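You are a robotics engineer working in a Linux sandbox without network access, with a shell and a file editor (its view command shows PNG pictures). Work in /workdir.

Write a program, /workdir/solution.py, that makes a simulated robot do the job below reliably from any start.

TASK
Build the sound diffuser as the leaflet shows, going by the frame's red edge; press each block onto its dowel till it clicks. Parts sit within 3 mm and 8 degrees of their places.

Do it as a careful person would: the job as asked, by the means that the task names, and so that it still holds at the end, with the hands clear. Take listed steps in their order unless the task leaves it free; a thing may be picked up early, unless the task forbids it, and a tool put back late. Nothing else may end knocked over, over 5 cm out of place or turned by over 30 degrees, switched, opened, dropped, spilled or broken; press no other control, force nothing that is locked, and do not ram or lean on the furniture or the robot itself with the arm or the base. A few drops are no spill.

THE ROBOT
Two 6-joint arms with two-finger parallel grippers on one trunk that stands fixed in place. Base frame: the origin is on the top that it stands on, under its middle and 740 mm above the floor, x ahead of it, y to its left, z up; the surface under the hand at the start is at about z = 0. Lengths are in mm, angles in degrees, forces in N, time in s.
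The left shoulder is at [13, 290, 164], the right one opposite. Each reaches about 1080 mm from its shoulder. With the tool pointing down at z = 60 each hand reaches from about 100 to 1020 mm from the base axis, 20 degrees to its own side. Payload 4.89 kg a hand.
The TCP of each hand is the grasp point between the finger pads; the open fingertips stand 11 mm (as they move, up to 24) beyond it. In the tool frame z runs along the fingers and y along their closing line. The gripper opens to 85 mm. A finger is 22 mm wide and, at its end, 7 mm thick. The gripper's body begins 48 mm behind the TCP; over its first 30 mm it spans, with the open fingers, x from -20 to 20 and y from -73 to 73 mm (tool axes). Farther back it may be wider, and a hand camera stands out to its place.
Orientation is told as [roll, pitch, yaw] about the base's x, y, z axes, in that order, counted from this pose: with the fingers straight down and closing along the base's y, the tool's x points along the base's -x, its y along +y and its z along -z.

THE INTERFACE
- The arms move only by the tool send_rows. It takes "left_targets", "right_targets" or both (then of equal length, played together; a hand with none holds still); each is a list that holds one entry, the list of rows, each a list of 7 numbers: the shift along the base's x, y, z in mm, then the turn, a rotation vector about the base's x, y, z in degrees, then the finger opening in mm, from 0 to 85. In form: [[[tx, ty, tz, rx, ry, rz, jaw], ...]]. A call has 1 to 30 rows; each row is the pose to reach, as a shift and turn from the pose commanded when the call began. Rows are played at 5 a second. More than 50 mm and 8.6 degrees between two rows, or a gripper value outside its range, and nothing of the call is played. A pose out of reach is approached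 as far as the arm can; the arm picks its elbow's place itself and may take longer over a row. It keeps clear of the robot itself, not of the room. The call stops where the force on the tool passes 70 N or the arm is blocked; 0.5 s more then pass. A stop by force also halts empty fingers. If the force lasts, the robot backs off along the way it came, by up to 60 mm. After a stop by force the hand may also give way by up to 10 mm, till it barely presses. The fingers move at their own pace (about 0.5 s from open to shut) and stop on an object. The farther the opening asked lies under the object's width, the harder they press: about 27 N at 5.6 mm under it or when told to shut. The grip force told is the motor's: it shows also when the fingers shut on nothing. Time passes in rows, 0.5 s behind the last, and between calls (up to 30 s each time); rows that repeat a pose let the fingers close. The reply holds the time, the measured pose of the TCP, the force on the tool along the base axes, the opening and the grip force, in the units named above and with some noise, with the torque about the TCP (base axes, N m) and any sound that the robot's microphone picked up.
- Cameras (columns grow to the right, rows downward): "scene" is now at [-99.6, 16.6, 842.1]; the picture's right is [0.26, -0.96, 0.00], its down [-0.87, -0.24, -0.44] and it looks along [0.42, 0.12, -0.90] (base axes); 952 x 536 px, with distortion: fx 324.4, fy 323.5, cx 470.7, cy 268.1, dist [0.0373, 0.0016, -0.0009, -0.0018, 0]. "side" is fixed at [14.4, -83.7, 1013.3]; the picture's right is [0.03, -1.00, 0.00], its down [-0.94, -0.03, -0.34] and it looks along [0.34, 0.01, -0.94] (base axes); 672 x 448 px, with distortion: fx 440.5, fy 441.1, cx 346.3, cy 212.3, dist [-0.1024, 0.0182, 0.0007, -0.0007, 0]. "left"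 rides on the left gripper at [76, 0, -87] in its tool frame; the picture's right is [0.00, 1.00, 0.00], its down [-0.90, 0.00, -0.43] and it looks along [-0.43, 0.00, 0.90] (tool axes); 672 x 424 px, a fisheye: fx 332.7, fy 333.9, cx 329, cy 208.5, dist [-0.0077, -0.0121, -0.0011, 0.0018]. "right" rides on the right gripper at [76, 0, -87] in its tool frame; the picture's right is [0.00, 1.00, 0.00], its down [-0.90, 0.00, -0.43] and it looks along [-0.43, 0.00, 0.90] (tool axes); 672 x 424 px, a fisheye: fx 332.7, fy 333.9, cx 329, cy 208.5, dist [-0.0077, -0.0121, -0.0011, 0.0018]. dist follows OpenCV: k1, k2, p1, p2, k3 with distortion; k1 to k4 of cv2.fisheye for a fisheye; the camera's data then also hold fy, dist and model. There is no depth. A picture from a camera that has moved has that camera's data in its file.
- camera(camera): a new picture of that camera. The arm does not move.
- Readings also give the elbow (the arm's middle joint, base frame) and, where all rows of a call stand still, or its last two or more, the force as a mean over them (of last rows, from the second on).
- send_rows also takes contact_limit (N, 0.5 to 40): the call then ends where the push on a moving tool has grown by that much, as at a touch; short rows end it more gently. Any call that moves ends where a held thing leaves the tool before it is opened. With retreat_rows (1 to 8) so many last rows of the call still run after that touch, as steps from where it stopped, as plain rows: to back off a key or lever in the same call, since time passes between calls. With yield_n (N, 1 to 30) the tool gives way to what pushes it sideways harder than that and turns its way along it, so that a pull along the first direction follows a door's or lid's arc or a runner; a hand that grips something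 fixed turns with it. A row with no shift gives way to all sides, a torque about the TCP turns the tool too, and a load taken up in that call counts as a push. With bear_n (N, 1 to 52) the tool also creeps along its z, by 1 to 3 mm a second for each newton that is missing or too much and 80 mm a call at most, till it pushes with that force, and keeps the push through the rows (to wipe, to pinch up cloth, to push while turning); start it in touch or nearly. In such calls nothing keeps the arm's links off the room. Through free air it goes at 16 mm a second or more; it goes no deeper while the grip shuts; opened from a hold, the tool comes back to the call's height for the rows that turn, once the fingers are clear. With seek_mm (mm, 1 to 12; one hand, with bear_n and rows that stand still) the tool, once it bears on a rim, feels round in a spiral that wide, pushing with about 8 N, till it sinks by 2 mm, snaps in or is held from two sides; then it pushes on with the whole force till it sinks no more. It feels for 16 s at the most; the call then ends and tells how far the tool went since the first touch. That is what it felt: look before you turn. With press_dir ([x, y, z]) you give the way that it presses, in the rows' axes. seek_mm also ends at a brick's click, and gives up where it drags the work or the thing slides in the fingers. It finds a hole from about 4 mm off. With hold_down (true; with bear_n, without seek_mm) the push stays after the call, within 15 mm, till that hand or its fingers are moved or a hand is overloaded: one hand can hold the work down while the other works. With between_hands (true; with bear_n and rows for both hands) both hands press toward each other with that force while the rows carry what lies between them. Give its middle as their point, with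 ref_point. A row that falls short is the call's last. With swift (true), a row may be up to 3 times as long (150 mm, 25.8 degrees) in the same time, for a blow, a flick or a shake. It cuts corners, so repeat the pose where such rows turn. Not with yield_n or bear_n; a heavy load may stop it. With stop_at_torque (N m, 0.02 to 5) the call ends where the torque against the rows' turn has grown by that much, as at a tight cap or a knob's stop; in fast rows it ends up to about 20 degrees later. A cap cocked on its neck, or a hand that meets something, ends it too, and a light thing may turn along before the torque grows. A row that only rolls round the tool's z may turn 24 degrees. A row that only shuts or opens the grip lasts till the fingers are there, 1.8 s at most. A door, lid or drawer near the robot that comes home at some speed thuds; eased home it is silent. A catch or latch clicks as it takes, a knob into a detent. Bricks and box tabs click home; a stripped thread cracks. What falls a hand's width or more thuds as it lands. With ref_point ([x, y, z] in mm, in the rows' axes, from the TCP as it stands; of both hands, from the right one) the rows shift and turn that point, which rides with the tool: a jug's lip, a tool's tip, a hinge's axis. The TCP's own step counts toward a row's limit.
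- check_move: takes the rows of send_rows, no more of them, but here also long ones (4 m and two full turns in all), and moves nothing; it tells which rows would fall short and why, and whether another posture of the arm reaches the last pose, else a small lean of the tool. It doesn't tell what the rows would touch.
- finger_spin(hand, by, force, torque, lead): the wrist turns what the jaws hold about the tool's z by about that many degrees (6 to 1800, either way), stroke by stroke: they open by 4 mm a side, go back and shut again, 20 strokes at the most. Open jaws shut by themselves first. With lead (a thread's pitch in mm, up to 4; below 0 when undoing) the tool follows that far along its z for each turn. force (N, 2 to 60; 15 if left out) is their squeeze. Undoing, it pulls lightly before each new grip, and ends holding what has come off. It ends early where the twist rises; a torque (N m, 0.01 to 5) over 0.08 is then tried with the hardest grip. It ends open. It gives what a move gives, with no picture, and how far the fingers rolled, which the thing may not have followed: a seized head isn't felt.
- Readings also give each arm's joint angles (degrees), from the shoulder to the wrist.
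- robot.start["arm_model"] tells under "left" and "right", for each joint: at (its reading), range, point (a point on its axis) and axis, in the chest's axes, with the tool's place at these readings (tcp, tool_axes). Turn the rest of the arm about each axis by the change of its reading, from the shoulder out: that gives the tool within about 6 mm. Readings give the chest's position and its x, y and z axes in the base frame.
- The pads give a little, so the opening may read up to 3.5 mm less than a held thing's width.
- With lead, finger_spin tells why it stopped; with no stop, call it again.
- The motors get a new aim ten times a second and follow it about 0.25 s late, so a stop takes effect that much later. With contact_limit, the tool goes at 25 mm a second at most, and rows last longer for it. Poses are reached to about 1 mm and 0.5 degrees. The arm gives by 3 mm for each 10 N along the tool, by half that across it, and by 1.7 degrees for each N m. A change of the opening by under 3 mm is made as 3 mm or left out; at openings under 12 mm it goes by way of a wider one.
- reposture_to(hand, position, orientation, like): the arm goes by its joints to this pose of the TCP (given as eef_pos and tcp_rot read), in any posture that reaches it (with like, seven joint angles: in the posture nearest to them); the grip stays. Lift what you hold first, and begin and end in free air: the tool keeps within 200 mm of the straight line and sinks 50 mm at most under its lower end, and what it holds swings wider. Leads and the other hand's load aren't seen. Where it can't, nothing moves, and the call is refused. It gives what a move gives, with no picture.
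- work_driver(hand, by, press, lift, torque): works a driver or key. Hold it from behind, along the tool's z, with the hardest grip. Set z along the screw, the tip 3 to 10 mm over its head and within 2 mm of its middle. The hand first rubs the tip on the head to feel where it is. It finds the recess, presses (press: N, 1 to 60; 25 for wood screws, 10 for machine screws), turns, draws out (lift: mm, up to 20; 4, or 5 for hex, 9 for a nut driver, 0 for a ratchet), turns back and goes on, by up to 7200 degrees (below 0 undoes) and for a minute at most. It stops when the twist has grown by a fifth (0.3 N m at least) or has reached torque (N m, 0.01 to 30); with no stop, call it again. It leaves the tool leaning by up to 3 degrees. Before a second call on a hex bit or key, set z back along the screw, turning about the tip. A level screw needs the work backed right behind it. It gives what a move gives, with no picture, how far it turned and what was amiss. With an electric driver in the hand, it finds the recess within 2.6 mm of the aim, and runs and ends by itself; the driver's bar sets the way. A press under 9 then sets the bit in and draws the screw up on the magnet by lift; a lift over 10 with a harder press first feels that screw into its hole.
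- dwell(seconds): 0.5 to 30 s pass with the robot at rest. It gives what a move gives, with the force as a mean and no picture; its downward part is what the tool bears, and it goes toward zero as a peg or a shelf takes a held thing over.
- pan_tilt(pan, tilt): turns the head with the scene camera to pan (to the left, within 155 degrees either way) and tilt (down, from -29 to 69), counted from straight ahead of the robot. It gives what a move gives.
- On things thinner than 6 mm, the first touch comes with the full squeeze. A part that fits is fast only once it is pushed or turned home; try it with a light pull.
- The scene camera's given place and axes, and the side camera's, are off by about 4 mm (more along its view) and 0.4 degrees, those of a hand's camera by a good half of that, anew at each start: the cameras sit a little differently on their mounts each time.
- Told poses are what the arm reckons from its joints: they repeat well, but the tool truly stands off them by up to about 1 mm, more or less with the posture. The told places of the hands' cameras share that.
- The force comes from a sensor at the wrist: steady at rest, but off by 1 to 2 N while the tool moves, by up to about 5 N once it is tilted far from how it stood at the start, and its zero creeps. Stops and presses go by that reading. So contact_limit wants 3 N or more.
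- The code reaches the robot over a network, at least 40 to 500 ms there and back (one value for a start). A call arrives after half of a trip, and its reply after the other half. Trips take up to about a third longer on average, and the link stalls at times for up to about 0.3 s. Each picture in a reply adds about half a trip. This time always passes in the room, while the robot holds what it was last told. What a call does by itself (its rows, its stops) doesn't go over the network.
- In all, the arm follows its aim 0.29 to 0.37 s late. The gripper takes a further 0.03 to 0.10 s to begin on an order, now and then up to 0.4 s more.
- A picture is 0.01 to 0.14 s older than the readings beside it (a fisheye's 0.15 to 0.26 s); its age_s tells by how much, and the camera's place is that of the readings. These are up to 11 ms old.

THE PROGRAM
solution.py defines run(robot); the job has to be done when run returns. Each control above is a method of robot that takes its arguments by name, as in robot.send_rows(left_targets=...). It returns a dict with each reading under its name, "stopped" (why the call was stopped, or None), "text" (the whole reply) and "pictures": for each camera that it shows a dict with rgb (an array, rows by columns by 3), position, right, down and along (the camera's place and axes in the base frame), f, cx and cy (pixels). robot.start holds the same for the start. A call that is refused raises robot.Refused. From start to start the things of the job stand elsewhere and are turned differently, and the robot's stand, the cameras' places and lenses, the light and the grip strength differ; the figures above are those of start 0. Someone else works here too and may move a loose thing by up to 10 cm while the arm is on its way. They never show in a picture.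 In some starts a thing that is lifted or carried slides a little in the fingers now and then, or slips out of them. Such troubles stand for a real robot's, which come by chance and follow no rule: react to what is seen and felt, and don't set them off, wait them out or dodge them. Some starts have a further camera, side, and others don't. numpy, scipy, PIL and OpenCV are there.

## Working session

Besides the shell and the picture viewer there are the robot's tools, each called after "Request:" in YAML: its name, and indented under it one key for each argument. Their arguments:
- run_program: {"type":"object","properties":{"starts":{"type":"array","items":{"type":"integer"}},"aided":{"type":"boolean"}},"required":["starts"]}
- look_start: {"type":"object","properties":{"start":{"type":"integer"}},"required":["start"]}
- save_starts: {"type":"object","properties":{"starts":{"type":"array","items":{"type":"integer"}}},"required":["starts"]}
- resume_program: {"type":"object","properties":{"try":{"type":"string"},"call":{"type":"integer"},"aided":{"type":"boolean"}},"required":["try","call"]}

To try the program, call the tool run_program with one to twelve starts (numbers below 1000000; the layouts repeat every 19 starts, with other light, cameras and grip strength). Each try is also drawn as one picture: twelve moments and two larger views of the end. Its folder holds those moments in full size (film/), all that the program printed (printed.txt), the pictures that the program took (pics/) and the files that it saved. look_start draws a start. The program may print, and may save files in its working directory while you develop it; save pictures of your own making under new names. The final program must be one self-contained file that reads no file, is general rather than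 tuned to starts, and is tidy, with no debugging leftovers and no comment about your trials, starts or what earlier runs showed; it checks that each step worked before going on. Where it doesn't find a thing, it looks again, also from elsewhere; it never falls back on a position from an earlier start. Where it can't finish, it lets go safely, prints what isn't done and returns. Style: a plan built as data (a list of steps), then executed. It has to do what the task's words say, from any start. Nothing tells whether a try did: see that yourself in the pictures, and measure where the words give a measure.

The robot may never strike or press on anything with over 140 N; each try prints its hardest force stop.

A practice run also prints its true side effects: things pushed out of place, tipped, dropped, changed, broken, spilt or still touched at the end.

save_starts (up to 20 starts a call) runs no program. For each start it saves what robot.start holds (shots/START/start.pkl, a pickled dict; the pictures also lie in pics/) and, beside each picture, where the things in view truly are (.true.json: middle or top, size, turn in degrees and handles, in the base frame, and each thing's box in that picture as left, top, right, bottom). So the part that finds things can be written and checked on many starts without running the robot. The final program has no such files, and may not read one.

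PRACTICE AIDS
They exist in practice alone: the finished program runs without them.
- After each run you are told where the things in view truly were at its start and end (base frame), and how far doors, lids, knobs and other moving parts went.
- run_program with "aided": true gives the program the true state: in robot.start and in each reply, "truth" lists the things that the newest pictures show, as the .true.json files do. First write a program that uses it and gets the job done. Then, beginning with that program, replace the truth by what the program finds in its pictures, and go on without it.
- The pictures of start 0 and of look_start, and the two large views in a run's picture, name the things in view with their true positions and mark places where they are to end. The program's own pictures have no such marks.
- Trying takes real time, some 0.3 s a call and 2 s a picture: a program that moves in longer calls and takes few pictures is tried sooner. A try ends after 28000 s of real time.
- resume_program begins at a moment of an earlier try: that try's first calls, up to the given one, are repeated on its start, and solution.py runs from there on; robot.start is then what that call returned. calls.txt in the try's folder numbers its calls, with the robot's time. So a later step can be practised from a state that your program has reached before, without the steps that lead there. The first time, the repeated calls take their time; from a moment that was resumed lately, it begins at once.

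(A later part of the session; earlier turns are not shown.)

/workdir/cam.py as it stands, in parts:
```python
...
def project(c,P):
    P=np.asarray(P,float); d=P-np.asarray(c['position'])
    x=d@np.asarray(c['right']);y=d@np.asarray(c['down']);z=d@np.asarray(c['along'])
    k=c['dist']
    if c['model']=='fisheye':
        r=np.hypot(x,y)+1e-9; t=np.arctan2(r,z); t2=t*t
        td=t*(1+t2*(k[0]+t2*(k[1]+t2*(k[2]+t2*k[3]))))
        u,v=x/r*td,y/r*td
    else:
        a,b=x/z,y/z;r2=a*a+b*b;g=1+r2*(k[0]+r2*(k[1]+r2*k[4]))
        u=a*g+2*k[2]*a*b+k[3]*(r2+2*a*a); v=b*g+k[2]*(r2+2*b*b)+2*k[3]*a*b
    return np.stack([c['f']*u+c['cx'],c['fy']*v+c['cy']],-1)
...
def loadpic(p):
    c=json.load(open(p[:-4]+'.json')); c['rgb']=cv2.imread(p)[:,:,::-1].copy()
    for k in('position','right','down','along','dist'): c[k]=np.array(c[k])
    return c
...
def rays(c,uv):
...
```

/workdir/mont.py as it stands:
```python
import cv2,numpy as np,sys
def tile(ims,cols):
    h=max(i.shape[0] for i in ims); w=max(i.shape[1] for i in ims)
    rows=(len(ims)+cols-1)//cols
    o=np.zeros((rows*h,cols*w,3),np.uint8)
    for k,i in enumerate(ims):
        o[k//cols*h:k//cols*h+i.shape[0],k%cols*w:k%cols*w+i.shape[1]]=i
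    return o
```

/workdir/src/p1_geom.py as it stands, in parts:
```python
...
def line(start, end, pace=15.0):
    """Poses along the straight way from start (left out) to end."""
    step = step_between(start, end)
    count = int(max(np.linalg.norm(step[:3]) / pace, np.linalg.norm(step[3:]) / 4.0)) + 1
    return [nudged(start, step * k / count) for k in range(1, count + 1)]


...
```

View /workdir/v/a.png

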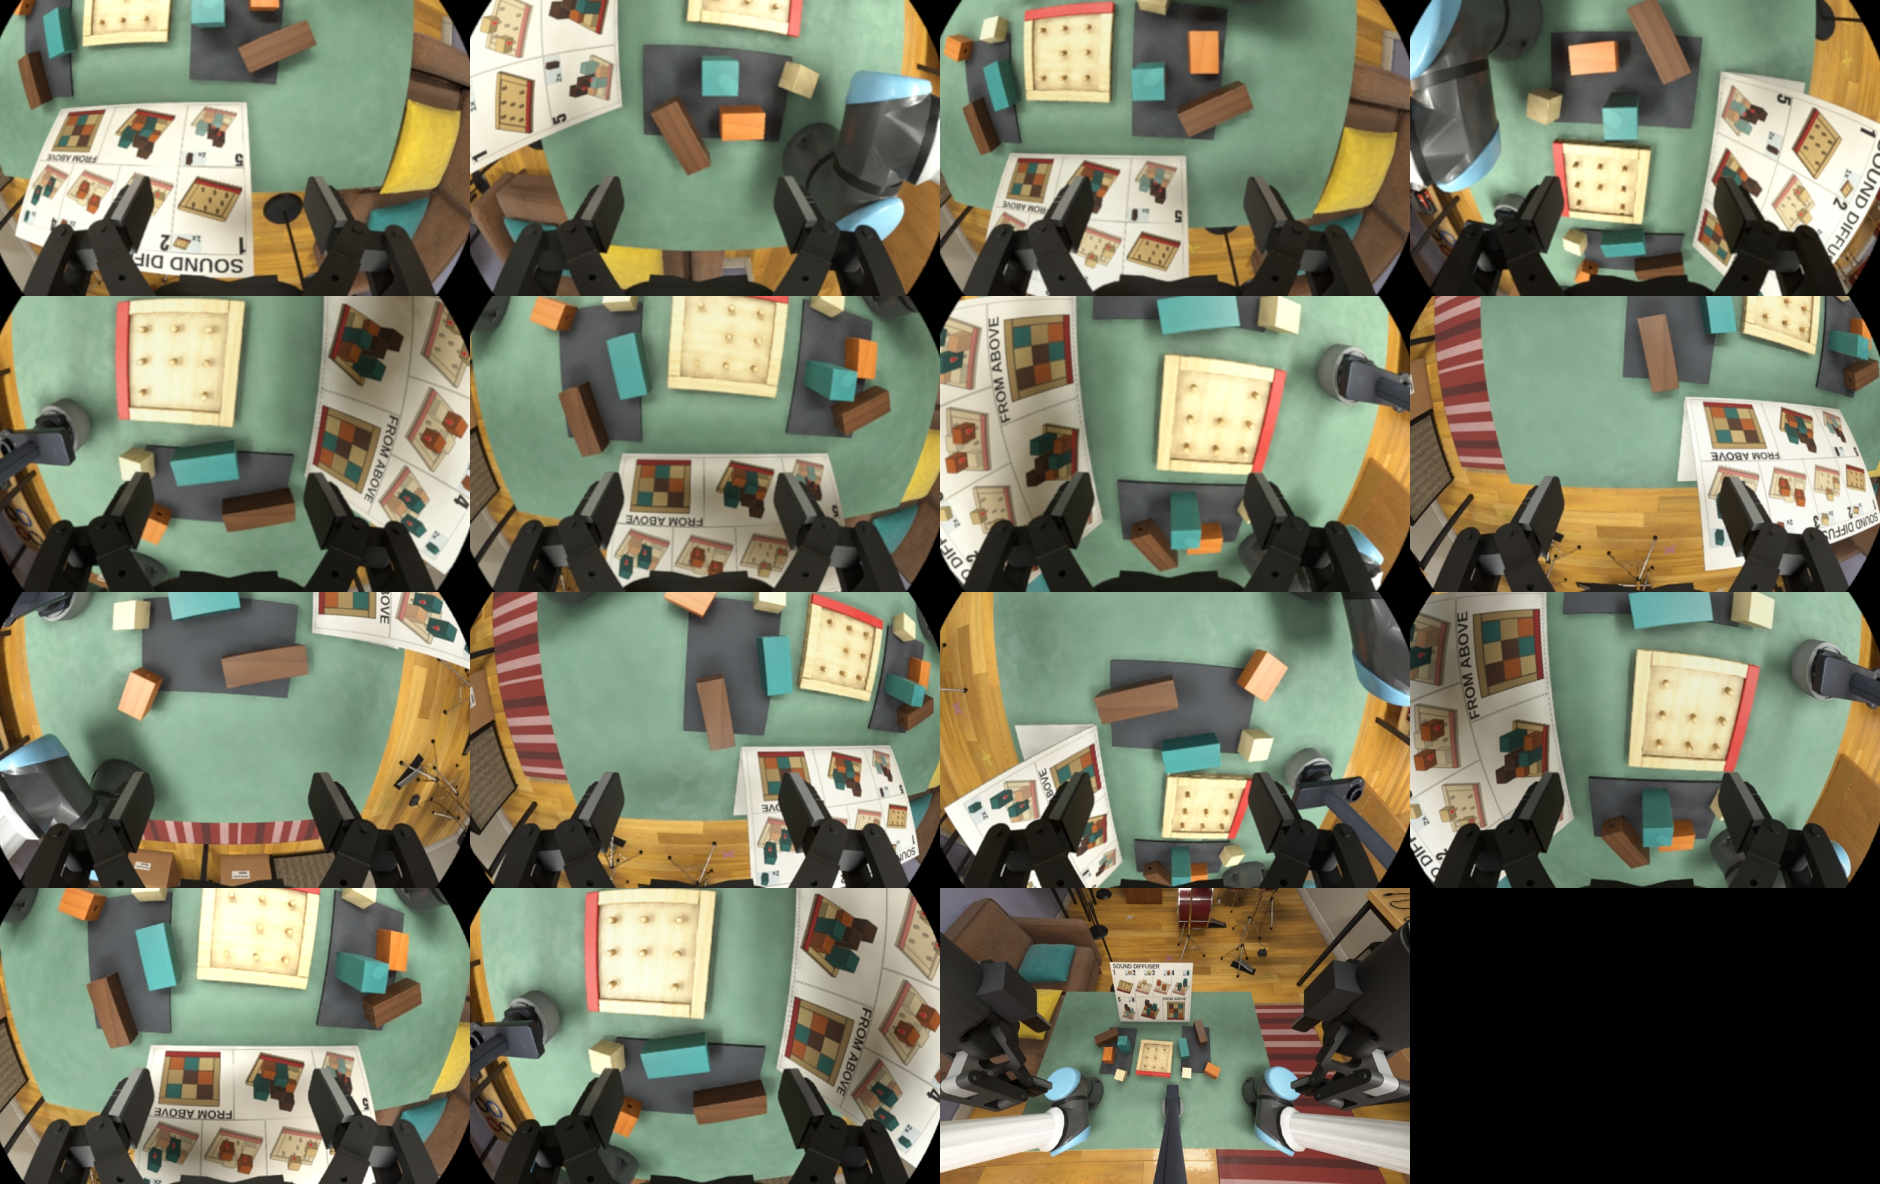

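Request:
run_program:
  starts: [3,4,5,6,7,8,9,10]

```text
start 3: the program ran to its end; ended at 77 s after 37 calls; force stops 0; side effects: none; picture: runs/006_start3/film.png
truly, at the start (base frame, mm): diffuser frame middle [246.0, 46.0, 18.0], turned 72.0 degrees; cream diffuser block middle [219.0, 212.0, 28.0], turned -54.0 degrees; cream diffuser block middle [397.0, -160.0, 28.0], turned -10.0 degrees; orange diffuser block middle [195.0, 319.0, 29.0], turned 180.0 degrees; orange diffuser block middle [207.0, -224.0, 31.0], turned 170.0 degrees; teal diffuser block middle [335.0, 212.0, 56.0], turned -86.0 degrees; teal diffuser block middle [328.0, -134.0, 56.0], turned -78.0 degrees; brown diffuser block middle [315.0, 324.0, 31.0], turned 136.0 degrees; brown diffuser block middle [365.0, -262.0, 30.0], turned -86.0 degrees; diffuser leaflet middle [580.0, 22.0, 133.0], turned -88.0 degrees; second block board middle [327.0, -178.0, 4.0], turned -85.0 degrees
truly, at the end (base frame, mm): diffuser frame middle [246.0, 46.0, 18.0], turned 72.0 degrees; cream diffuser block middle [219.0, 212.0, 28.0], turned -54.0 degrees; cream diffuser block middle [397.0, -160.0, 28.0], turned -10.0 degrees; orange diffuser block middle [195.0, 319.0, 29.0], turned 180.0 degrees; orange diffuser block middle [207.0, -224.0, 31.0], turned 170.0 degrees; teal diffuser block middle [335.0, 212.0, 56.0], turned -86.0 degrees; teal diffuser block middle [328.0, -134.0, 56.0], turned -78.0 degrees; brown diffuser block middle [315.0, 324.0, 31.0], turned 136.0 degrees; brown diffuser block middle [365.0, -262.0, 30.0], turned -86.0 degrees

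start 4: the program ran to its end; ended at 75 s after 37 calls; force stops 0; side effects: none; picture: runs/006_start4/film.png
truly, at the start (base frame, mm): diffuser frame middle [193.0, 82.0, 18.0], turned -93.0 degrees; cream diffuser block middle [179.0, 296.0, 28.0], turned -106.0 degrees; cream diffuser block middle [352.0, -83.0, 28.0], turned -17.0 degrees; orange diffuser block middle [172.0, 367.0, 31.0], turned -136.0 degrees; orange diffuser block middle [206.0, -214.0, 29.0], turned -99.0 degrees; teal diffuser block middle [271.0, 284.0, 56.0], turned -94.0 degrees; teal diffuser block middle [241.0, -93.0, 31.0], turned -135.0 degrees; brown diffuser block middle [317.0, 349.0, 31.0], turned 125.0 degrees; brown diffuser block middle [369.0, -200.0, 31.0], turned -28.0 degrees; diffuser leaflet middle [530.0, 103.0, 133.0], turned -89.0 degrees
truly, at the end (base frame, mm): diffuser frame middle [193.0, 82.0, 18.0], turned -93.0 degrees; cream diffuser block middle [179.0, 296.0, 28.0], turned -106.0 degrees; cream diffuser block middle [352.0, -83.0, 28.0], turned -17.0 degrees; orange diffuser block middle [172.0, 367.0, 31.0], turned -136.0 degrees; orange diffuser block middle [206.0, -214.0, 29.0], turned -99.0 degrees; teal diffuser block middle [271.0, 284.0, 56.0], turned -94.0 degrees; teal diffuser block middle [241.0, -93.0, 31.0], turned -135.0 degrees; brown diffuser block middle [317.0, 349.0, 31.0], turned 125.0 degrees; brown diffuser block middle [369.0, -200.0, 31.0], turned -28.0 degrees

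start 5: the program ran to its end; ended at 82 s after 37 calls; force stops 0; side effects: none; picture: runs/006_start5/film.png
truly, at the start (base frame, mm): diffuser frame middle [342.0, 37.0, 18.0], turned 84.0 degrees; cream diffuser block middle [225.0, 192.0, 28.0], turned 32.0 degrees; cream diffuser block middle [413.0, -137.0, 28.0], turned 159.0 degrees; orange diffuser block middle [420.0, 229.0, 31.0], turned -174.0 degrees; orange diffuser block middle [206.0, -187.0, 31.0], turned 133.0 degrees; teal diffuser block middle [335.0, 212.0, 56.0], turned -86.0 degrees; teal diffuser block middle [279.0, -138.0, 31.0], turned -16.0 degrees; brown diffuser block middle [195.0, 291.0, 30.0], turned -180.0 degrees; brown diffuser block middle [387.0, -240.0, 70.0], turned -95.0 degrees; diffuser leaflet middle [580.0, 91.0, 133.0], turned -89.0 degrees; second block board middle [318.0, -196.0, 4.0], turned -91.0 degrees
truly, at the end (base frame, mm): diffuser frame middle [342.0, 37.0, 18.0], turned 84.0 degrees; cream diffuser block middle [225.0, 192.0, 28.0], turned 32.0 degrees; cream diffuser block middle [413.0, -137.0, 28.0], turned 159.0 degrees; orange diffuser block middle [420.0, 229.0, 31.0], turned -174.0 degrees; orange diffuser block middle [206.0, -187.0, 31.0], turned 133.0 degrees; teal diffuser block middle [335.0, 212.0, 56.0], turned -86.0 degrees; teal diffuser block middle [279.0, -138.0, 31.0], turned -16.0 degrees; brown diffuser block middle [195.0, 291.0, 30.0], turned -180.0 degrees; brown diffuser block middle [387.0, -240.0, 70.0], turned -95.0 degrees

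start 6: the program ran to its end; ended at 79 s after 37 calls; force stops 0; side effects: none; picture: runs/006_start6/film.png
truly, at the start (base frame, mm): diffuser frame middle [294.0, 42.0, 18.0], turned -89.0 degrees; cream diffuser block middle [370.0, 301.0, 28.0], turned 114.0 degrees; cream diffuser block middle [211.0, -186.0, 28.0], turned -98.0 degrees; orange diffuser block middle [199.0, 316.0, 31.0], turned 102.0 degrees; orange diffuser block middle [262.0, -261.0, 29.0], turned -89.0 degrees; teal diffuser block middle [311.0, 220.0, 56.0], turned -77.0 degrees; teal diffuser block middle [339.0, -97.0, 31.0], turned 120.0 degrees; brown diffuser block middle [272.0, 323.0, 31.0], turned 95.0 degrees; brown diffuser block middle [398.0, -242.0, 31.0], turned -79.0 degrees; diffuser leaflet middle [564.0, 67.0, 133.0], turned -87.0 degrees
truly, at the end (base frame, mm): diffuser frame middle [294.0, 42.0, 18.0], turned -89.0 degrees; cream diffuser block middle [370.0, 301.0, 28.0], turned 114.0 degrees; cream diffuser block middle [211.0, -186.0, 28.0], turned -98.0 degrees; orange diffuser block middle [199.0, 316.0, 31.0], turned 102.0 degrees; orange diffuser block middle [262.0, -261.0, 29.0], turned -89.0 degrees; teal diffuser block middle [311.0, 220.0, 56.0], turned -77.0 degrees; teal diffuser block middle [339.0, -97.0, 31.0], turned 120.0 degrees; brown diffuser block middle [272.0, 323.0, 31.0], turned 95.0 degrees; brown diffuser block middle [398.0, -242.0, 31.0], turned -79.0 degrees

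start 7: the program ran to its end; ended at 91 s after 37 calls; force stops 0; side effects: none; picture: runs/006_start7/film.png
truly, at the start (base frame, mm): diffuser frame middle [319.0, 40.0, 18.0], turned 66.0 degrees; cream diffuser block middle [313.0, 320.0, 28.0], turned 19.0 degrees; cream diffuser block middle [191.0, -163.0, 26.0], turned 179.0 degrees; orange diffuser block middle [226.0, 235.0, 31.0], turned -50.0 degrees; orange diffuser block middle [209.0, -243.0, 31.0], turned 87.0 degrees; teal diffuser block middle [323.0, 227.0, 56.0], turned -87.0 degrees; teal diffuser block middle [324.0, -209.0, 31.0], turned 149.0 degrees; brown diffuser block middle [389.0, 292.0, 31.0], turned 64.0 degrees; brown diffuser block middle [401.0, -221.0, 31.0], turned 62.0 degrees; diffuser leaflet middle [578.0, 53.0, 133.0], turned -91.0 degrees; second block board middle [323.0, -196.0, 4.0], turned -93.0 degrees; first block board middle [319.0, 270.0, 4.0], turned -91.0 degrees
truly, at the end (base frame, mm): diffuser frame middle [319.0, 40.0, 18.0], turned 66.0 degrees; cream diffuser block middle [313.0, 320.0, 28.0], turned 19.0 degrees; cream diffuser block middle [191.0, -163.0, 26.0], turned 179.0 degrees; orange diffuser block middle [226.0, 235.0, 31.0], turned -50.0 degrees; orange diffuser block middle [209.0, -243.0, 31.0], turned 87.0 degrees; teal diffuser block middle [323.0, 227.0, 56.0], turned -87.0 degrees; teal diffuser block middle [324.0, -209.0, 31.0], turned 149.0 degrees; brown diffuser block middle [389.0, 292.0, 31.0], turned 64.0 degrees; brown diffuser block middle [401.0, -221.0, 31.0], turned 62.0 degrees

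start 8: the program ran to its end; ended at 78 s after 37 calls; force stops 0; side effects: none; picture: runs/006_start8/film.png
truly, at the start (base frame, mm): diffuser frame middle [319.0, 54.0, 18.0], turned -86.0 degrees; cream diffuser block middle [209.0, 312.0, 28.0], turned 24.0 degrees; cream diffuser block middle [188.0, -252.0, 26.0], turned 115.0 degrees; orange diffuser block middle [381.0, 231.0, 31.0], turned 177.0 degrees; orange diffuser block middle [405.0, -118.0, 31.0], turned -11.0 degrees; teal diffuser block middle [315.0, 219.0, 56.0], turned -79.0 degrees; teal diffuser block middle [316.0, -178.0, 31.0], turned 106.0 degrees; brown diffuser block middle [445.0, 319.0, 29.0], turned 7.0 degrees; brown diffuser block middle [403.0, -231.0, 31.0], turned -67.0 degrees; diffuser leaflet middle [561.0, 17.0, 133.0], turned -89.0 degrees; second block board middle [319.0, -184.0, 4.0], turned -87.0 degrees
truly, at the end (base frame, mm): diffuser frame middle [319.0, 54.0, 18.0], turned -86.0 degrees; cream diffuser block middle [209.0, 312.0, 28.0], turned 24.0 degrees; cream diffuser block middle [188.0, -252.0, 26.0], turned 115.0 degrees; orange diffuser block middle [381.0, 231.0, 31.0], turned 177.0 degrees; orange diffuser block middle [405.0, -118.0, 31.0], turned -11.0 degrees; teal diffuser block middle [315.0, 219.0, 56.0], turned -79.0 degrees; teal diffuser block middle [316.0, -178.0, 31.0], turned 106.0 degrees; brown diffuser block middle [445.0, 319.0, 29.0], turned 7.0 degrees; brown diffuser block middle [403.0, -231.0, 31.0], turned -67.0 degrees

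start 9: the program ran to its end; ended at 81 s after 37 calls; force stops 0; side effects: none; picture: runs/006_start9/film.png
truly, at the start (base frame, mm): diffuser frame middle [269.0, 91.0, 18.0], turned 7.0 degrees; cream diffuser block middle [165.0, 273.0, 28.0], turned -101.0 degrees; cream diffuser block middle [138.0, -197.0, 25.0], turned 170.0 degrees; orange diffuser block middle [233.0, 338.0, 31.0], turned 33.0 degrees; orange diffuser block middle [355.0, -89.0, 31.0], turned -105.0 degrees; teal diffuser block middle [258.0, 268.0, 56.0], turned -89.0 degrees; teal diffuser block middle [289.0, -102.0, 31.0], turned 51.0 degrees; brown diffuser block middle [359.0, 367.0, 31.0], turned 40.0 degrees; brown diffuser block middle [353.0, -200.0, 31.0], turned -82.0 degrees; diffuser leaflet middle [538.0, 82.0, 133.0], turned -90.0 degrees; first block board middle [255.0, 311.0, 4.0], turned -93.0 degrees
truly, at the end (base frame, mm): diffuser frame middle [269.0, 91.0, 18.0], turned 7.0 degrees; cream diffuser block middle [165.0, 273.0, 28.0], turned -101.0 degrees; cream diffuser block middle [138.0, -197.0, 25.0], turned 170.0 degrees; orange diffuser block middle [233.0, 338.0, 31.0], turned 33.0 degrees; orange diffuser block middle [355.0, -89.0, 31.0], turned -105.0 degrees; teal diffuser block middle [258.0, 268.0, 56.0], turned -89.0 degrees; teal diffuser block middle [289.0, -102.0, 31.0], turned 51.0 degrees; brown diffuser block middle [359.0, 367.0, 31.0], turned 40.0 degrees; brown diffuser block middle [353.0, -200.0, 31.0], turned -82.0 degrees

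start 10: the program ran to its end; ended at 74 s after 37 calls; force stops 0; side effects: none; picture: runs/006_start10/film.png
truly, at the start (base frame, mm): diffuser frame middle [320.0, 40.0, 18.0], turned -90.0 degrees; cream diffuser block middle [194.0, 296.0, 28.0], turned -148.0 degrees; cream diffuser block middle [255.0, -89.0, 27.0], turned -118.0 degrees; orange diffuser block middle [280.0, 315.0, 31.0], turned -50.0 degrees; orange diffuser block middle [211.0, -245.0, 31.0], turned -150.0 degrees; teal diffuser block middle [304.0, 217.0, 56.0], turned -99.0 degrees; teal diffuser block middle [353.0, -106.0, 31.0], turned 68.0 degrees; brown diffuser block middle [388.0, 311.0, 31.0], turned 33.0 degrees; brown diffuser block middle [384.0, -200.0, 31.0], turned 43.0 degrees; diffuser leaflet middle [570.0, 25.0, 133.0], turned -90.0 degrees; second block board middle [330.0, -175.0, 4.0], turned -90.0 degrees; first block board middle [309.0, 260.0, 4.0], turned -103.0 degrees
truly, at the end (base frame, mm): diffuser frame middle [320.0, 40.0, 18.0], turned -90.0 degrees; cream diffuser block middle [194.0, 296.0, 28.0], turned -148.0 degrees; cream diffuser block middle [255.0, -89.0, 27.0], turned -118.0 degrees; orange diffuser block middle [280.0, 315.0, 31.0], turned -50.0 degrees; orange diffuser block middle [211.0, -245.0, 31.0], turned -150.0 degrees; teal diffuser block middle [304.0, 217.0, 56.0], turned -99.0 degrees; teal diffuser block middle [353.0, -106.0, 31.0], turned 68.0 degrees; brown diffuser block middle [388.0, 311.0, 31.0], turned 33.0 degrees; brown diffuser block middle [384.0, -200.0, 31.0], turned 43.0 degrees
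```

Request:
run_program:
  starts: [11,12,13,14,15,16,17,18]

```text
start 11: the program ran to its end; ended at 76 s after 37 calls; force stops 0; side effects: none; picture: runs/007_start11/film.png
truly, at the start (base frame, mm): diffuser frame middle [365.0, 37.0, 18.0], turned -92.0 degrees; cream diffuser block middle [303.0, 303.0, 28.0], turned 8.0 degrees; cream diffuser block middle [194.0, -87.0, 25.0], turned -164.0 degrees; orange diffuser block middle [205.0, 200.0, 31.0], turned 1.0 degrees; orange diffuser block middle [420.0, -145.0, 31.0], turned 60.0 degrees; teal diffuser block middle [294.0, 227.0, 56.0], turned -80.0 degrees; teal diffuser block middle [333.0, -196.0, 31.0], turned 64.0 degrees; brown diffuser block middle [365.0, 208.0, 31.0], turned -100.0 degrees; brown diffuser block middle [427.0, -219.0, 31.0], turned 69.0 degrees; diffuser leaflet middle [570.0, 40.0, 133.0], turned -90.0 degrees; first block board middle [285.0, 269.0, 4.0], turned -84.0 degrees
truly, at the end (base frame, mm): diffuser frame middle [365.0, 37.0, 18.0], turned -92.0 degrees; cream diffuser block middle [303.0, 303.0, 28.0], turned 8.0 degrees; cream diffuser block middle [194.0, -87.0, 25.0], turned -164.0 degrees; orange diffuser block middle [205.0, 200.0, 31.0], turned 1.0 degrees; orange diffuser block middle [420.0, -145.0, 31.0], turned 60.0 degrees; teal diffuser block middle [294.0, 227.0, 56.0], turned -80.0 degrees; teal diffuser block middle [333.0, -196.0, 31.0], turned 64.0 degrees; brown diffuser block middle [365.0, 208.0, 31.0], turned -100.0 degrees; brown diffuser block middle [427.0, -219.0, 31.0], turned 69.0 degrees

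start 12: the program ran to its end; ended at 74 s after 37 calls; force stops 0; side effects: none; picture: runs/007_start12/film.png
truly, at the start (base frame, mm): diffuser frame middle [342.0, 99.0, 18.0], turned 2.0 degrees; cream diffuser block middle [191.0, 275.0, 25.0], turned 28.0 degrees; cream diffuser block middle [407.0, -182.0, 28.0], turned 137.0 degrees; orange diffuser block middle [412.0, 324.0, 31.0], turned 19.0 degrees; orange diffuser block middle [198.0, -171.0, 31.0], turned 142.0 degrees; teal diffuser block middle [335.0, 262.0, 56.0], turned -86.0 degrees; teal diffuser block middle [285.0, -145.0, 31.0], turned -114.0 degrees; brown diffuser block middle [331.0, 360.0, 31.0], turned 176.0 degrees; brown diffuser block middle [389.0, -94.0, 31.0], turned 25.0 degrees; diffuser leaflet middle [573.0, 174.0, 133.0], turned -88.0 degrees; first block board middle [330.0, 305.0, 4.0], turned -90.0 degrees; second block board middle [298.0, -128.0, 4.0], turned -92.0 degrees
truly, at the end (base frame, mm): diffuser frame middle [342.0, 99.0, 18.0], turned 2.0 degrees; cream diffuser block middle [191.0, 275.0, 25.0], turned 28.0 degrees; cream diffuser block middle [407.0, -182.0, 28.0], turned 137.0 degrees; orange diffuser block middle [412.0, 324.0, 31.0], turned 19.0 degrees; orange diffuser block middle [198.0, -171.0, 31.0], turned 142.0 degrees; teal diffuser block middle [335.0, 262.0, 56.0], turned -86.0 degrees; teal diffuser block middle [285.0, -145.0, 31.0], turned -114.0 degrees; brown diffuser block middle [331.0, 360.0, 31.0], turned 176.0 degrees; brown diffuser block middle [389.0, -94.0, 31.0], turned 25.0 degrees

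start 13: the program ran to its end; ended at 79 s after 37 calls; force stops 0; side effects: none; picture: runs/007_start13/film.png
truly, at the start (base frame, mm): diffuser frame middle [257.0, 38.0, 18.0], turned -96.0 degrees; cream diffuser block middle [144.0, 226.0, 28.0], turned -98.0 degrees; cream diffuser block middle [143.0, -127.0, 26.0], turned 114.0 degrees; orange diffuser block middle [163.0, 301.0, 31.0], turned -5.0 degrees; orange diffuser block middle [376.0, -113.0, 31.0], turned 164.0 degrees; teal diffuser block middle [260.0, 214.0, 56.0], turned -88.0 degrees; teal diffuser block middle [307.0, -162.0, 31.0], turned 59.0 degrees; brown diffuser block middle [334.0, 259.0, 31.0], turned -105.0 degrees; brown diffuser block middle [398.0, -232.0, 31.0], turned -10.0 degrees; diffuser leaflet middle [524.0, 154.0, 133.0], turned -89.0 degrees
truly, at the end (base frame, mm): diffuser frame middle [257.0, 38.0, 18.0], turned -96.0 degrees; cream diffuser block middle [144.0, 226.0, 28.0], turned -98.0 degrees; cream diffuser block middle [143.0, -127.0, 26.0], turned 114.0 degrees; orange diffuser block middle [163.0, 301.0, 31.0], turned -5.0 degrees; orange diffuser block middle [376.0, -113.0, 31.0], turned 164.0 degrees; teal diffuser block middle [260.0, 214.0, 56.0], turned -88.0 degrees; teal diffuser block middle [307.0, -162.0, 31.0], turned 59.0 degrees; brown diffuser block middle [334.0, 259.0, 31.0], turned -105.0 degrees; brown diffuser block middle [398.0, -232.0, 31.0], turned -10.0 degrees

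start 14: the program ran to its end; ended at 79 s after 37 calls; force stops 0; side effects: none; picture: runs/007_start14/film.png
truly, at the start (base frame, mm): diffuser frame middle [320.0, 40.0, 18.0], turned -90.0 degrees; cream diffuser block middle [195.0, 257.0, 28.0], turned 6.0 degrees; cream diffuser block middle [227.0, -113.0, 28.0], turned -137.0 degrees; orange diffuser block middle [388.0, 181.0, 29.0], turned -92.0 degrees; orange diffuser block middle [224.0, -270.0, 29.0], turned -96.0 degrees; teal diffuser block middle [316.0, 232.0, 56.0], turned -88.0 degrees; teal diffuser block middle [371.0, -141.0, 31.0], turned -17.0 degrees; brown diffuser block middle [424.0, 325.0, 31.0], turned -18.0 degrees; brown diffuser block middle [416.0, -246.0, 31.0], turned -13.0 degrees; diffuser leaflet middle [580.0, 44.0, 133.0], turned -88.0 degrees; second block board middle [319.0, -191.0, 4.0], turned -95.0 degrees
truly, at the end (base frame, mm): diffuser frame middle [320.0, 40.0, 18.0], turned -90.0 degrees; cream diffuser block middle [195.0, 257.0, 28.0], turned 6.0 degrees; cream diffuser block middle [227.0, -113.0, 28.0], turned -137.0 degrees; orange diffuser block middle [388.0, 181.0, 29.0], turned -92.0 degrees; orange diffuser block middle [224.0, -270.0, 29.0], turned -96.0 degrees; teal diffuser block middle [316.0, 232.0, 56.0], turned -88.0 degrees; teal diffuser block middle [371.0, -141.0, 31.0], turned -17.0 degrees; brown diffuser block middle [424.0, 325.0, 31.0], turned -18.0 degrees; brown diffuser block middle [416.0, -246.0, 31.0], turned -13.0 degrees

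start 15: the program ran to its end; ended at 75 s after 37 calls; force stops 0; side effects: none; picture: runs/007_start15/film.png
truly, at the start (base frame, mm): diffuser frame middle [296.0, 47.0, 18.0], turned -92.0 degrees; cream diffuser block middle [198.0, 211.0, 28.0], turned -130.0 degrees; cream diffuser block middle [214.0, -139.0, 28.0], turned -99.0 degrees; orange diffuser block middle [393.0, 241.0, 31.0], turned 165.0 degrees; orange diffuser block middle [220.0, -241.0, 31.0], turned 86.0 degrees; teal diffuser block middle [304.0, 208.0, 56.0], turned -85.0 degrees; teal diffuser block middle [333.0, -118.0, 31.0], turned 116.0 degrees; brown diffuser block middle [341.0, 319.0, 31.0], turned 69.0 degrees; brown diffuser block middle [384.0, -237.0, 31.0], turned 169.0 degrees; diffuser leaflet middle [566.0, 48.0, 133.0], turned -93.0 degrees; second block board middle [299.0, -188.0, 4.0], turned -94.0 degrees; first block board middle [299.0, 251.0, 4.0], turned -89.0 degrees
truly, at the end (base frame, mm): diffuser frame middle [296.0, 47.0, 18.0], turned -92.0 degrees; cream diffuser block middle [198.0, 211.0, 28.0], turned -130.0 degrees; cream diffuser block middle [214.0, -139.0, 28.0], turned -99.0 degrees; orange diffuser block middle [393.0, 241.0, 31.0], turned 165.0 degrees; orange diffuser block middle [220.0, -241.0, 31.0], turned 86.0 degrees; teal diffuser block middle [304.0, 208.0, 56.0], turned -85.0 degrees; teal diffuser block middle [333.0, -118.0, 31.0], turned 116.0 degrees; brown diffuser block middle [341.0, 319.0, 31.0], turned 69.0 degrees; brown diffuser block middle [384.0, -237.0, 31.0], turned 169.0 degrees

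start 16: the program ran to its end; ended at 92 s after 37 calls; force stops 0; side effects: none; picture: runs/007_start16/film.png
truly, at the start (base frame, mm): diffuser frame middle [271.0, 52.0, 18.0], turned -6.0 degrees; cream diffuser block middle [364.0, 209.0, 28.0], turned -31.0 degrees; cream diffuser block middle [202.0, -107.0, 28.0], turned 31.0 degrees; orange diffuser block middle [277.0, 311.0, 31.0], turned 72.0 degrees; orange diffuser block middle [195.0, -198.0, 31.0], turned -79.0 degrees; teal diffuser block middle [295.0, 236.0, 56.0], turned -86.0 degrees; teal diffuser block middle [319.0, -105.0, 31.0], turned 119.0 degrees; brown diffuser block middle [344.0, 307.0, 31.0], turned 87.0 degrees; brown diffuser block middle [388.0, -235.0, 31.0], turned -81.0 degrees; diffuser leaflet middle [569.0, 123.0, 133.0], turned -94.0 degrees; second block board middle [289.0, -169.0, 4.0], turned -82.0 degrees; first block board middle [290.0, 280.0, 4.0], turned -90.0 degrees
truly, at the end (base frame, mm): diffuser frame middle [271.0, 52.0, 18.0], turned -6.0 degrees; cream diffuser block middle [364.0, 209.0, 28.0], turned -31.0 degrees; cream diffuser block middle [202.0, -107.0, 28.0], turned 31.0 degrees; orange diffuser block middle [277.0, 311.0, 31.0], turned 72.0 degrees; orange diffuser block middle [195.0, -198.0, 31.0], turned -79.0 degrees; teal diffuser block middle [295.0, 236.0, 56.0], turned -86.0 degrees; teal diffuser block middle [319.0, -105.0, 31.0], turned 119.0 degrees; brown diffuser block middle [344.0, 307.0, 31.0], turned 87.0 degrees; brown diffuser block middle [388.0, -235.0, 31.0], turned -81.0 degrees

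start 17: the program ran to its end; ended at 94 s after 37 calls; force stops 0; side effects: none; picture: runs/007_start17/film.png
truly, at the start (base frame, mm): diffuser frame middle [321.0, 0.0, 18.0], turned 108.0 degrees; cream diffuser block middle [300.0, 260.0, 28.0], turned 168.0 degrees; cream diffuser block middle [327.0, -311.0, 27.0], turned -142.0 degrees; orange diffuser block middle [193.0, 270.0, 31.0], turned 94.0 degrees; orange diffuser block middle [213.0, -258.0, 31.0], turned -149.0 degrees; teal diffuser block middle [309.0, 179.0, 56.0], turned -89.0 degrees; teal diffuser block middle [347.0, -220.0, 31.0], turned -87.0 degrees; brown diffuser block middle [378.0, 261.0, 70.0], turned -100.0 degrees; brown diffuser block middle [415.0, -247.0, 31.0], turned -70.0 degrees; diffuser leaflet middle [570.0, -10.0, 133.0], turned -90.0 degrees; second block board middle [330.0, -225.0, 4.0], turned -90.0 degrees; first block board middle [306.0, 222.0, 4.0], turned -93.0 degrees
truly, at the end (base frame, mm): diffuser frame middle [321.0, 0.0, 18.0], turned 108.0 degrees; cream diffuser block middle [300.0, 260.0, 28.0], turned 168.0 degrees; cream diffuser block middle [327.0, -311.0, 27.0], turned -142.0 degrees; orange diffuser block middle [193.0, 270.0, 31.0], turned 94.0 degrees; orange diffuser block middle [213.0, -258.0, 31.0], turned -149.0 degrees; teal diffuser block middle [309.0, 179.0, 56.0], turned -89.0 degrees; teal diffuser block middle [347.0, -220.0, 31.0], turned -87.0 degrees; brown diffuser block middle [378.0, 261.0, 70.0], turned -100.0 degrees; brown diffuser block middle [415.0, -247.0, 31.0], turned -70.0 degrees

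start 18: the program ran to its end; ended at 82 s after 37 calls; force stops 0; side effects: none; picture: runs/007_start18/film.png
truly, at the start (base frame, mm): diffuser frame middle [332.0, 70.0, 18.0], turned -90.0 degrees; cream diffuser block middle [188.0, 225.0, 27.0], turned 106.0 degrees; cream diffuser block middle [213.0, -254.0, 28.0], turned -20.0 degrees; orange diffuser block middle [228.0, 328.0, 31.0], turned -103.0 degrees; orange diffuser block middle [404.0, -232.0, 31.0], turned 54.0 degrees; teal diffuser block middle [326.0, 217.0, 56.0], turned -88.0 degrees; teal diffuser block middle [299.0, -213.0, 31.0], turned 152.0 degrees; brown diffuser block middle [328.0, 293.0, 31.0], turned 151.0 degrees; brown diffuser block middle [394.0, -111.0, 31.0], turned 83.0 degrees; diffuser leaflet middle [570.0, 50.0, 133.0], turned -92.0 degrees; first block board middle [323.0, 260.0, 4.0], turned -92.0 degrees
truly, at the end (base frame, mm): diffuser frame middle [332.0, 70.0, 18.0], turned -90.0 degrees; cream diffuser block middle [188.0, 225.0, 27.0], turned 106.0 degrees; cream diffuser block middle [213.0, -254.0, 28.0], turned -20.0 degrees; orange diffuser block middle [228.0, 328.0, 31.0], turned -103.0 degrees; orange diffuser block middle [404.0, -232.0, 31.0], turned 54.0 degrees; teal diffuser block middle [326.0, 217.0, 56.0], turned -88.0 degrees; teal diffuser block middle [299.0, -213.0, 31.0], turned 152.0 degrees; brown diffuser block middle [328.0, 293.0, 31.0], turned 151.0 degrees; brown diffuser block middle [394.0, -111.0, 31.0], turned 83.0 degrees
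```

```bash
cd /workdir; cat runs/00[567]_start*/printed.txt | head; python3 -c "
from mont import *
import glob
ims=[]
for s in range(19):
    fs=sorted(glob.glob(f'runs/00[567]_start{s}/pics/*.png'));fs=[f for f in fs if '/000_' not in f]
    ims.append(cv2.resize(cv2.imread(fs[5 if s%2 else 12])[:260,60:620],None,fx=.85,fy=.85,interpolation=cv2.INTER_AREA))
cv2.imwrite('v/a.png',tile(ims,4))"
```

```text
(no output)
```

View /workdir/v/a.png

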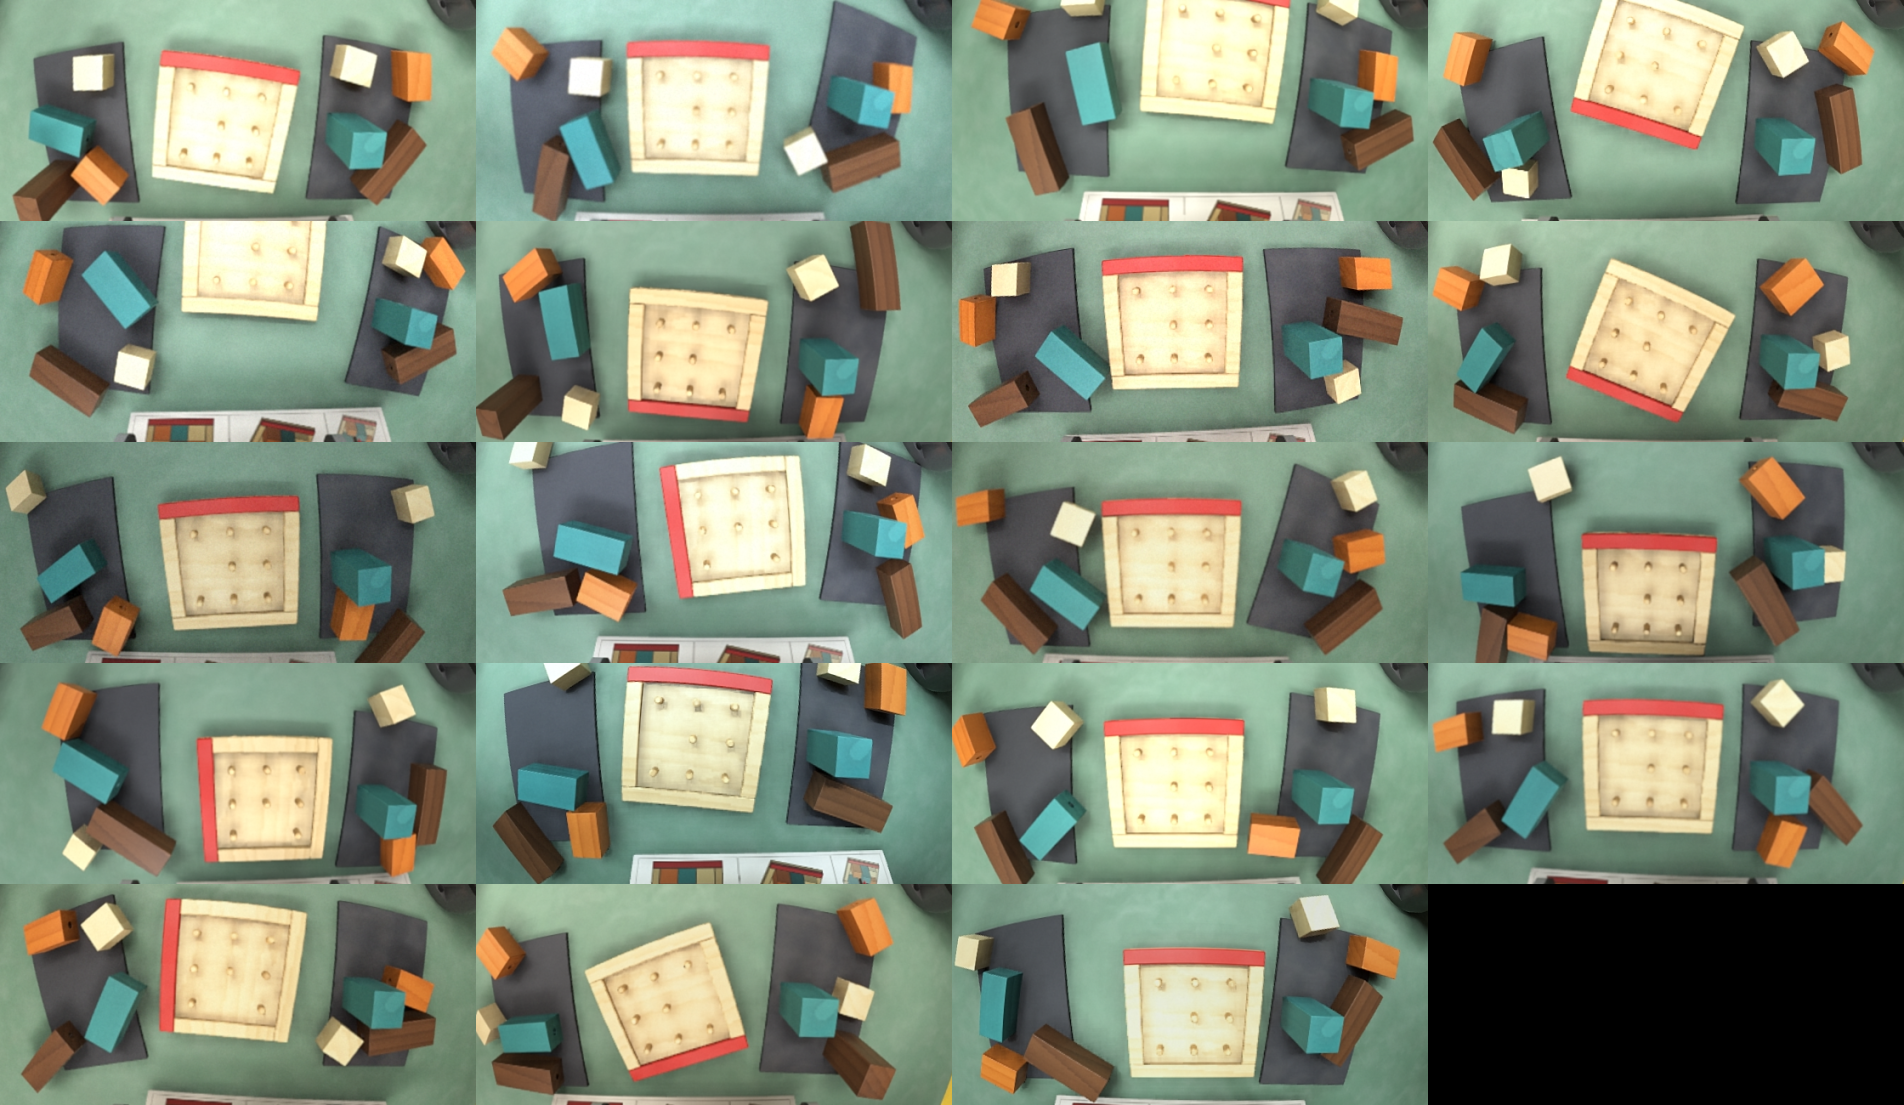

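```bash
cd /workdir; cat >> cam.py <<'E'
def survey(s):
    fs=sorted(glob.glob(f'/workdir/runs/00[567]_start{s}/pics/*.png'));fs=[f for f in fs if '/000_' not in f]
    out=[]
    for f in fs:
        c=loadpic(f); c['name']=f[:-4].split('_')[-1]; c['file']=f; out.append(c)
    return out
E
cat > t1.py <<'E'
from cam import *
from mont import *
F=[];C=[]
for s in range(19):
    ms=[]
    for c in survey(s):
        rgb=cv2.GaussianBlur(c['rgb'].astype(np.float32),(0,0),.7)
        L=np.log(rgb+8)
        f=np.stack([L[...,0]-L[...,1],L[...,2]-L[...,1],L.mean(-1)],-1)
        m=(f[...,0]<-.1)&(f[...,0]>-.6)&(f[...,2]>4.1)&(f[...,1]<0.03)
        ref=np.median(f[m],0); ms.append(ref)
        if c['name']=='scene':continue
        v,u=np.mgrid[0:250:2,0:672:2]; d=rays(c,np.stack([u,v],-1)); P=c['position']+d*((25-c['position'][2])/d[...,2])[...,None]
        k=(P[...,0]>120)&(P[...,0]<420)&(P[...,1]>-330)&(P[...,1]<400)&(rgb[0:250:2,::2].max(-1)>8)
        g=cv2.morphologyEx(rgb,cv2.MORPH_GRADIENT,np.ones((3,3))).max(-1)[0:250:2,::2]<14
        F.append((f[0:250:2,::2]-ref)[k&g]);C.append(c['rgb'][0:250:2,::2][k&g])
    ms=np.array(ms); print(s,ms[:7].mean(0).round(2),ms[:7].std(0).round(2),ms[7:14].mean(0).round(2),ms[14].round(2))
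F=np.concatenate(F);C=np.concatenate(C)
def plot(a,b,ra,rb):
    im=np.full((600,640,3),255,np.uint8)
    x=((a-ra[0])/(ra[1]-ra[0])*640).astype(int).clip(0,639);y=(599-(b-rb[0])/(rb[1]-rb[0])*600).astype(int).clip(0,599)
    im[y,x]=C[:,::-1]
    for t in np.arange(-3,3,.5):
        X=int((t-ra[0])/(ra[1]-ra[0])*640);Y=int(599-(t-rb[0])/(rb[1]-rb[0])*600)
        cv2.line(im,(X,0),(X,599),(200,0,200),1);cv2.line(im,(0,Y),(639,Y),(200,0,200),1)
        cv2.putText(im,str(t),(X+2,595),0,.4,(0,0,0));cv2.putText(im,str(t),(2,Y-2),0,.4,(0,0,0))
    return im
cv2.imwrite('v/a.png',np.hstack([plot(F[:,0],F[:,1],(-1.6,1.7),(-1.3,.7)),plot(F[:,0],F[:,2],(-1.6,1.7),(-2.5,1.1)),plot(F[:,1],F[:,2],(-1.3,.7),(-2.5,1.1))]))
E
python3 t1.py
```

```text
0 [-0.16 -0.19  5.11] [0.   0.   0.06] [-0.18 -0.15  5.18] [-0.16 -0.15  5.08]
1 [-0.24 -0.08  5.08] [0.01 0.   0.07] [-0.21 -0.12  5.11] [-0.22 -0.12  4.93]
2 [-0.21 -0.19  4.96] [0.01 0.01 0.04] [-0.21 -0.16  5.03] [-0.2  -0.18  4.84]
3 [-0.2  -0.15  5.07] [0.01 0.   0.06] [-0.2  -0.17  4.98] [-0.22 -0.15  5.01]
4 [-0.21 -0.12  4.93] [0.   0.   0.06] [-0.21 -0.11  5.03] [-0.2  -0.14  4.76]
5 [-0.19 -0.14  4.95] [0.01 0.01 0.04] [-0.16 -0.12  5.03] [-0.23 -0.14  4.71]
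6 [-0.19 -0.13  4.87] [0.01 0.01 0.05] [-0.17 -0.12  5.08] [-0.33 -0.04  4.87]
7 [-0.17 -0.16  4.99] [0.01 0.   0.06] [-0.16 -0.16  5.17] [-0.14 -0.2   4.91]
8 [-0.23 -0.12  4.97] [0.01 0.   0.05] [-0.22 -0.12  4.92] [-0.22 -0.14  4.8 ]
9 [-0.23 -0.09  5.02] [0.01 0.01 0.08] [-0.22 -0.08  5.19] [-0.22 -0.1   5.  ]
10 [-0.18 -0.17  4.98] [0.01 0.   0.07] [-0.18 -0.15  5.01] [-0.17 -0.18  4.82]
11 [-0.21 -0.13  4.94] [0.   0.   0.04] [-0.16 -0.16  4.92] [-0.21 -0.15  4.82]
12 [-0.22 -0.14  4.84] [0.01 0.01 0.06] [-0.2  -0.13  4.95] [-0.29 -0.11  4.65]
13 [-0.29 -0.1   4.85] [0.01 0.01 0.07] [-0.23 -0.12  5.  ] [-0.26 -0.1   4.89]
14 [-0.2  -0.18  4.94] [0.01 0.01 0.08] [-0.21 -0.15  5.15] [-0.2  -0.19  4.66]
15 [-0.22 -0.13  4.89] [0.01 0.01 0.04] [-0.21 -0.14  4.98] [-0.22 -0.16  4.84]
16 [-0.18 -0.16  4.86] [0.   0.01 0.06] [-0.17 -0.17  4.97] [-0.15 -0.19  4.81]
17 [-0.17 -0.17  4.97] [0.01 0.   0.04] [-0.17 -0.16  5.07] [-0.22 -0.12  5.02]
18 [-0.24 -0.14  5.2 ] [0.01 0.01 0.07] [-0.22 -0.13  5.08] [-0.21 -0.18  4.87]
```

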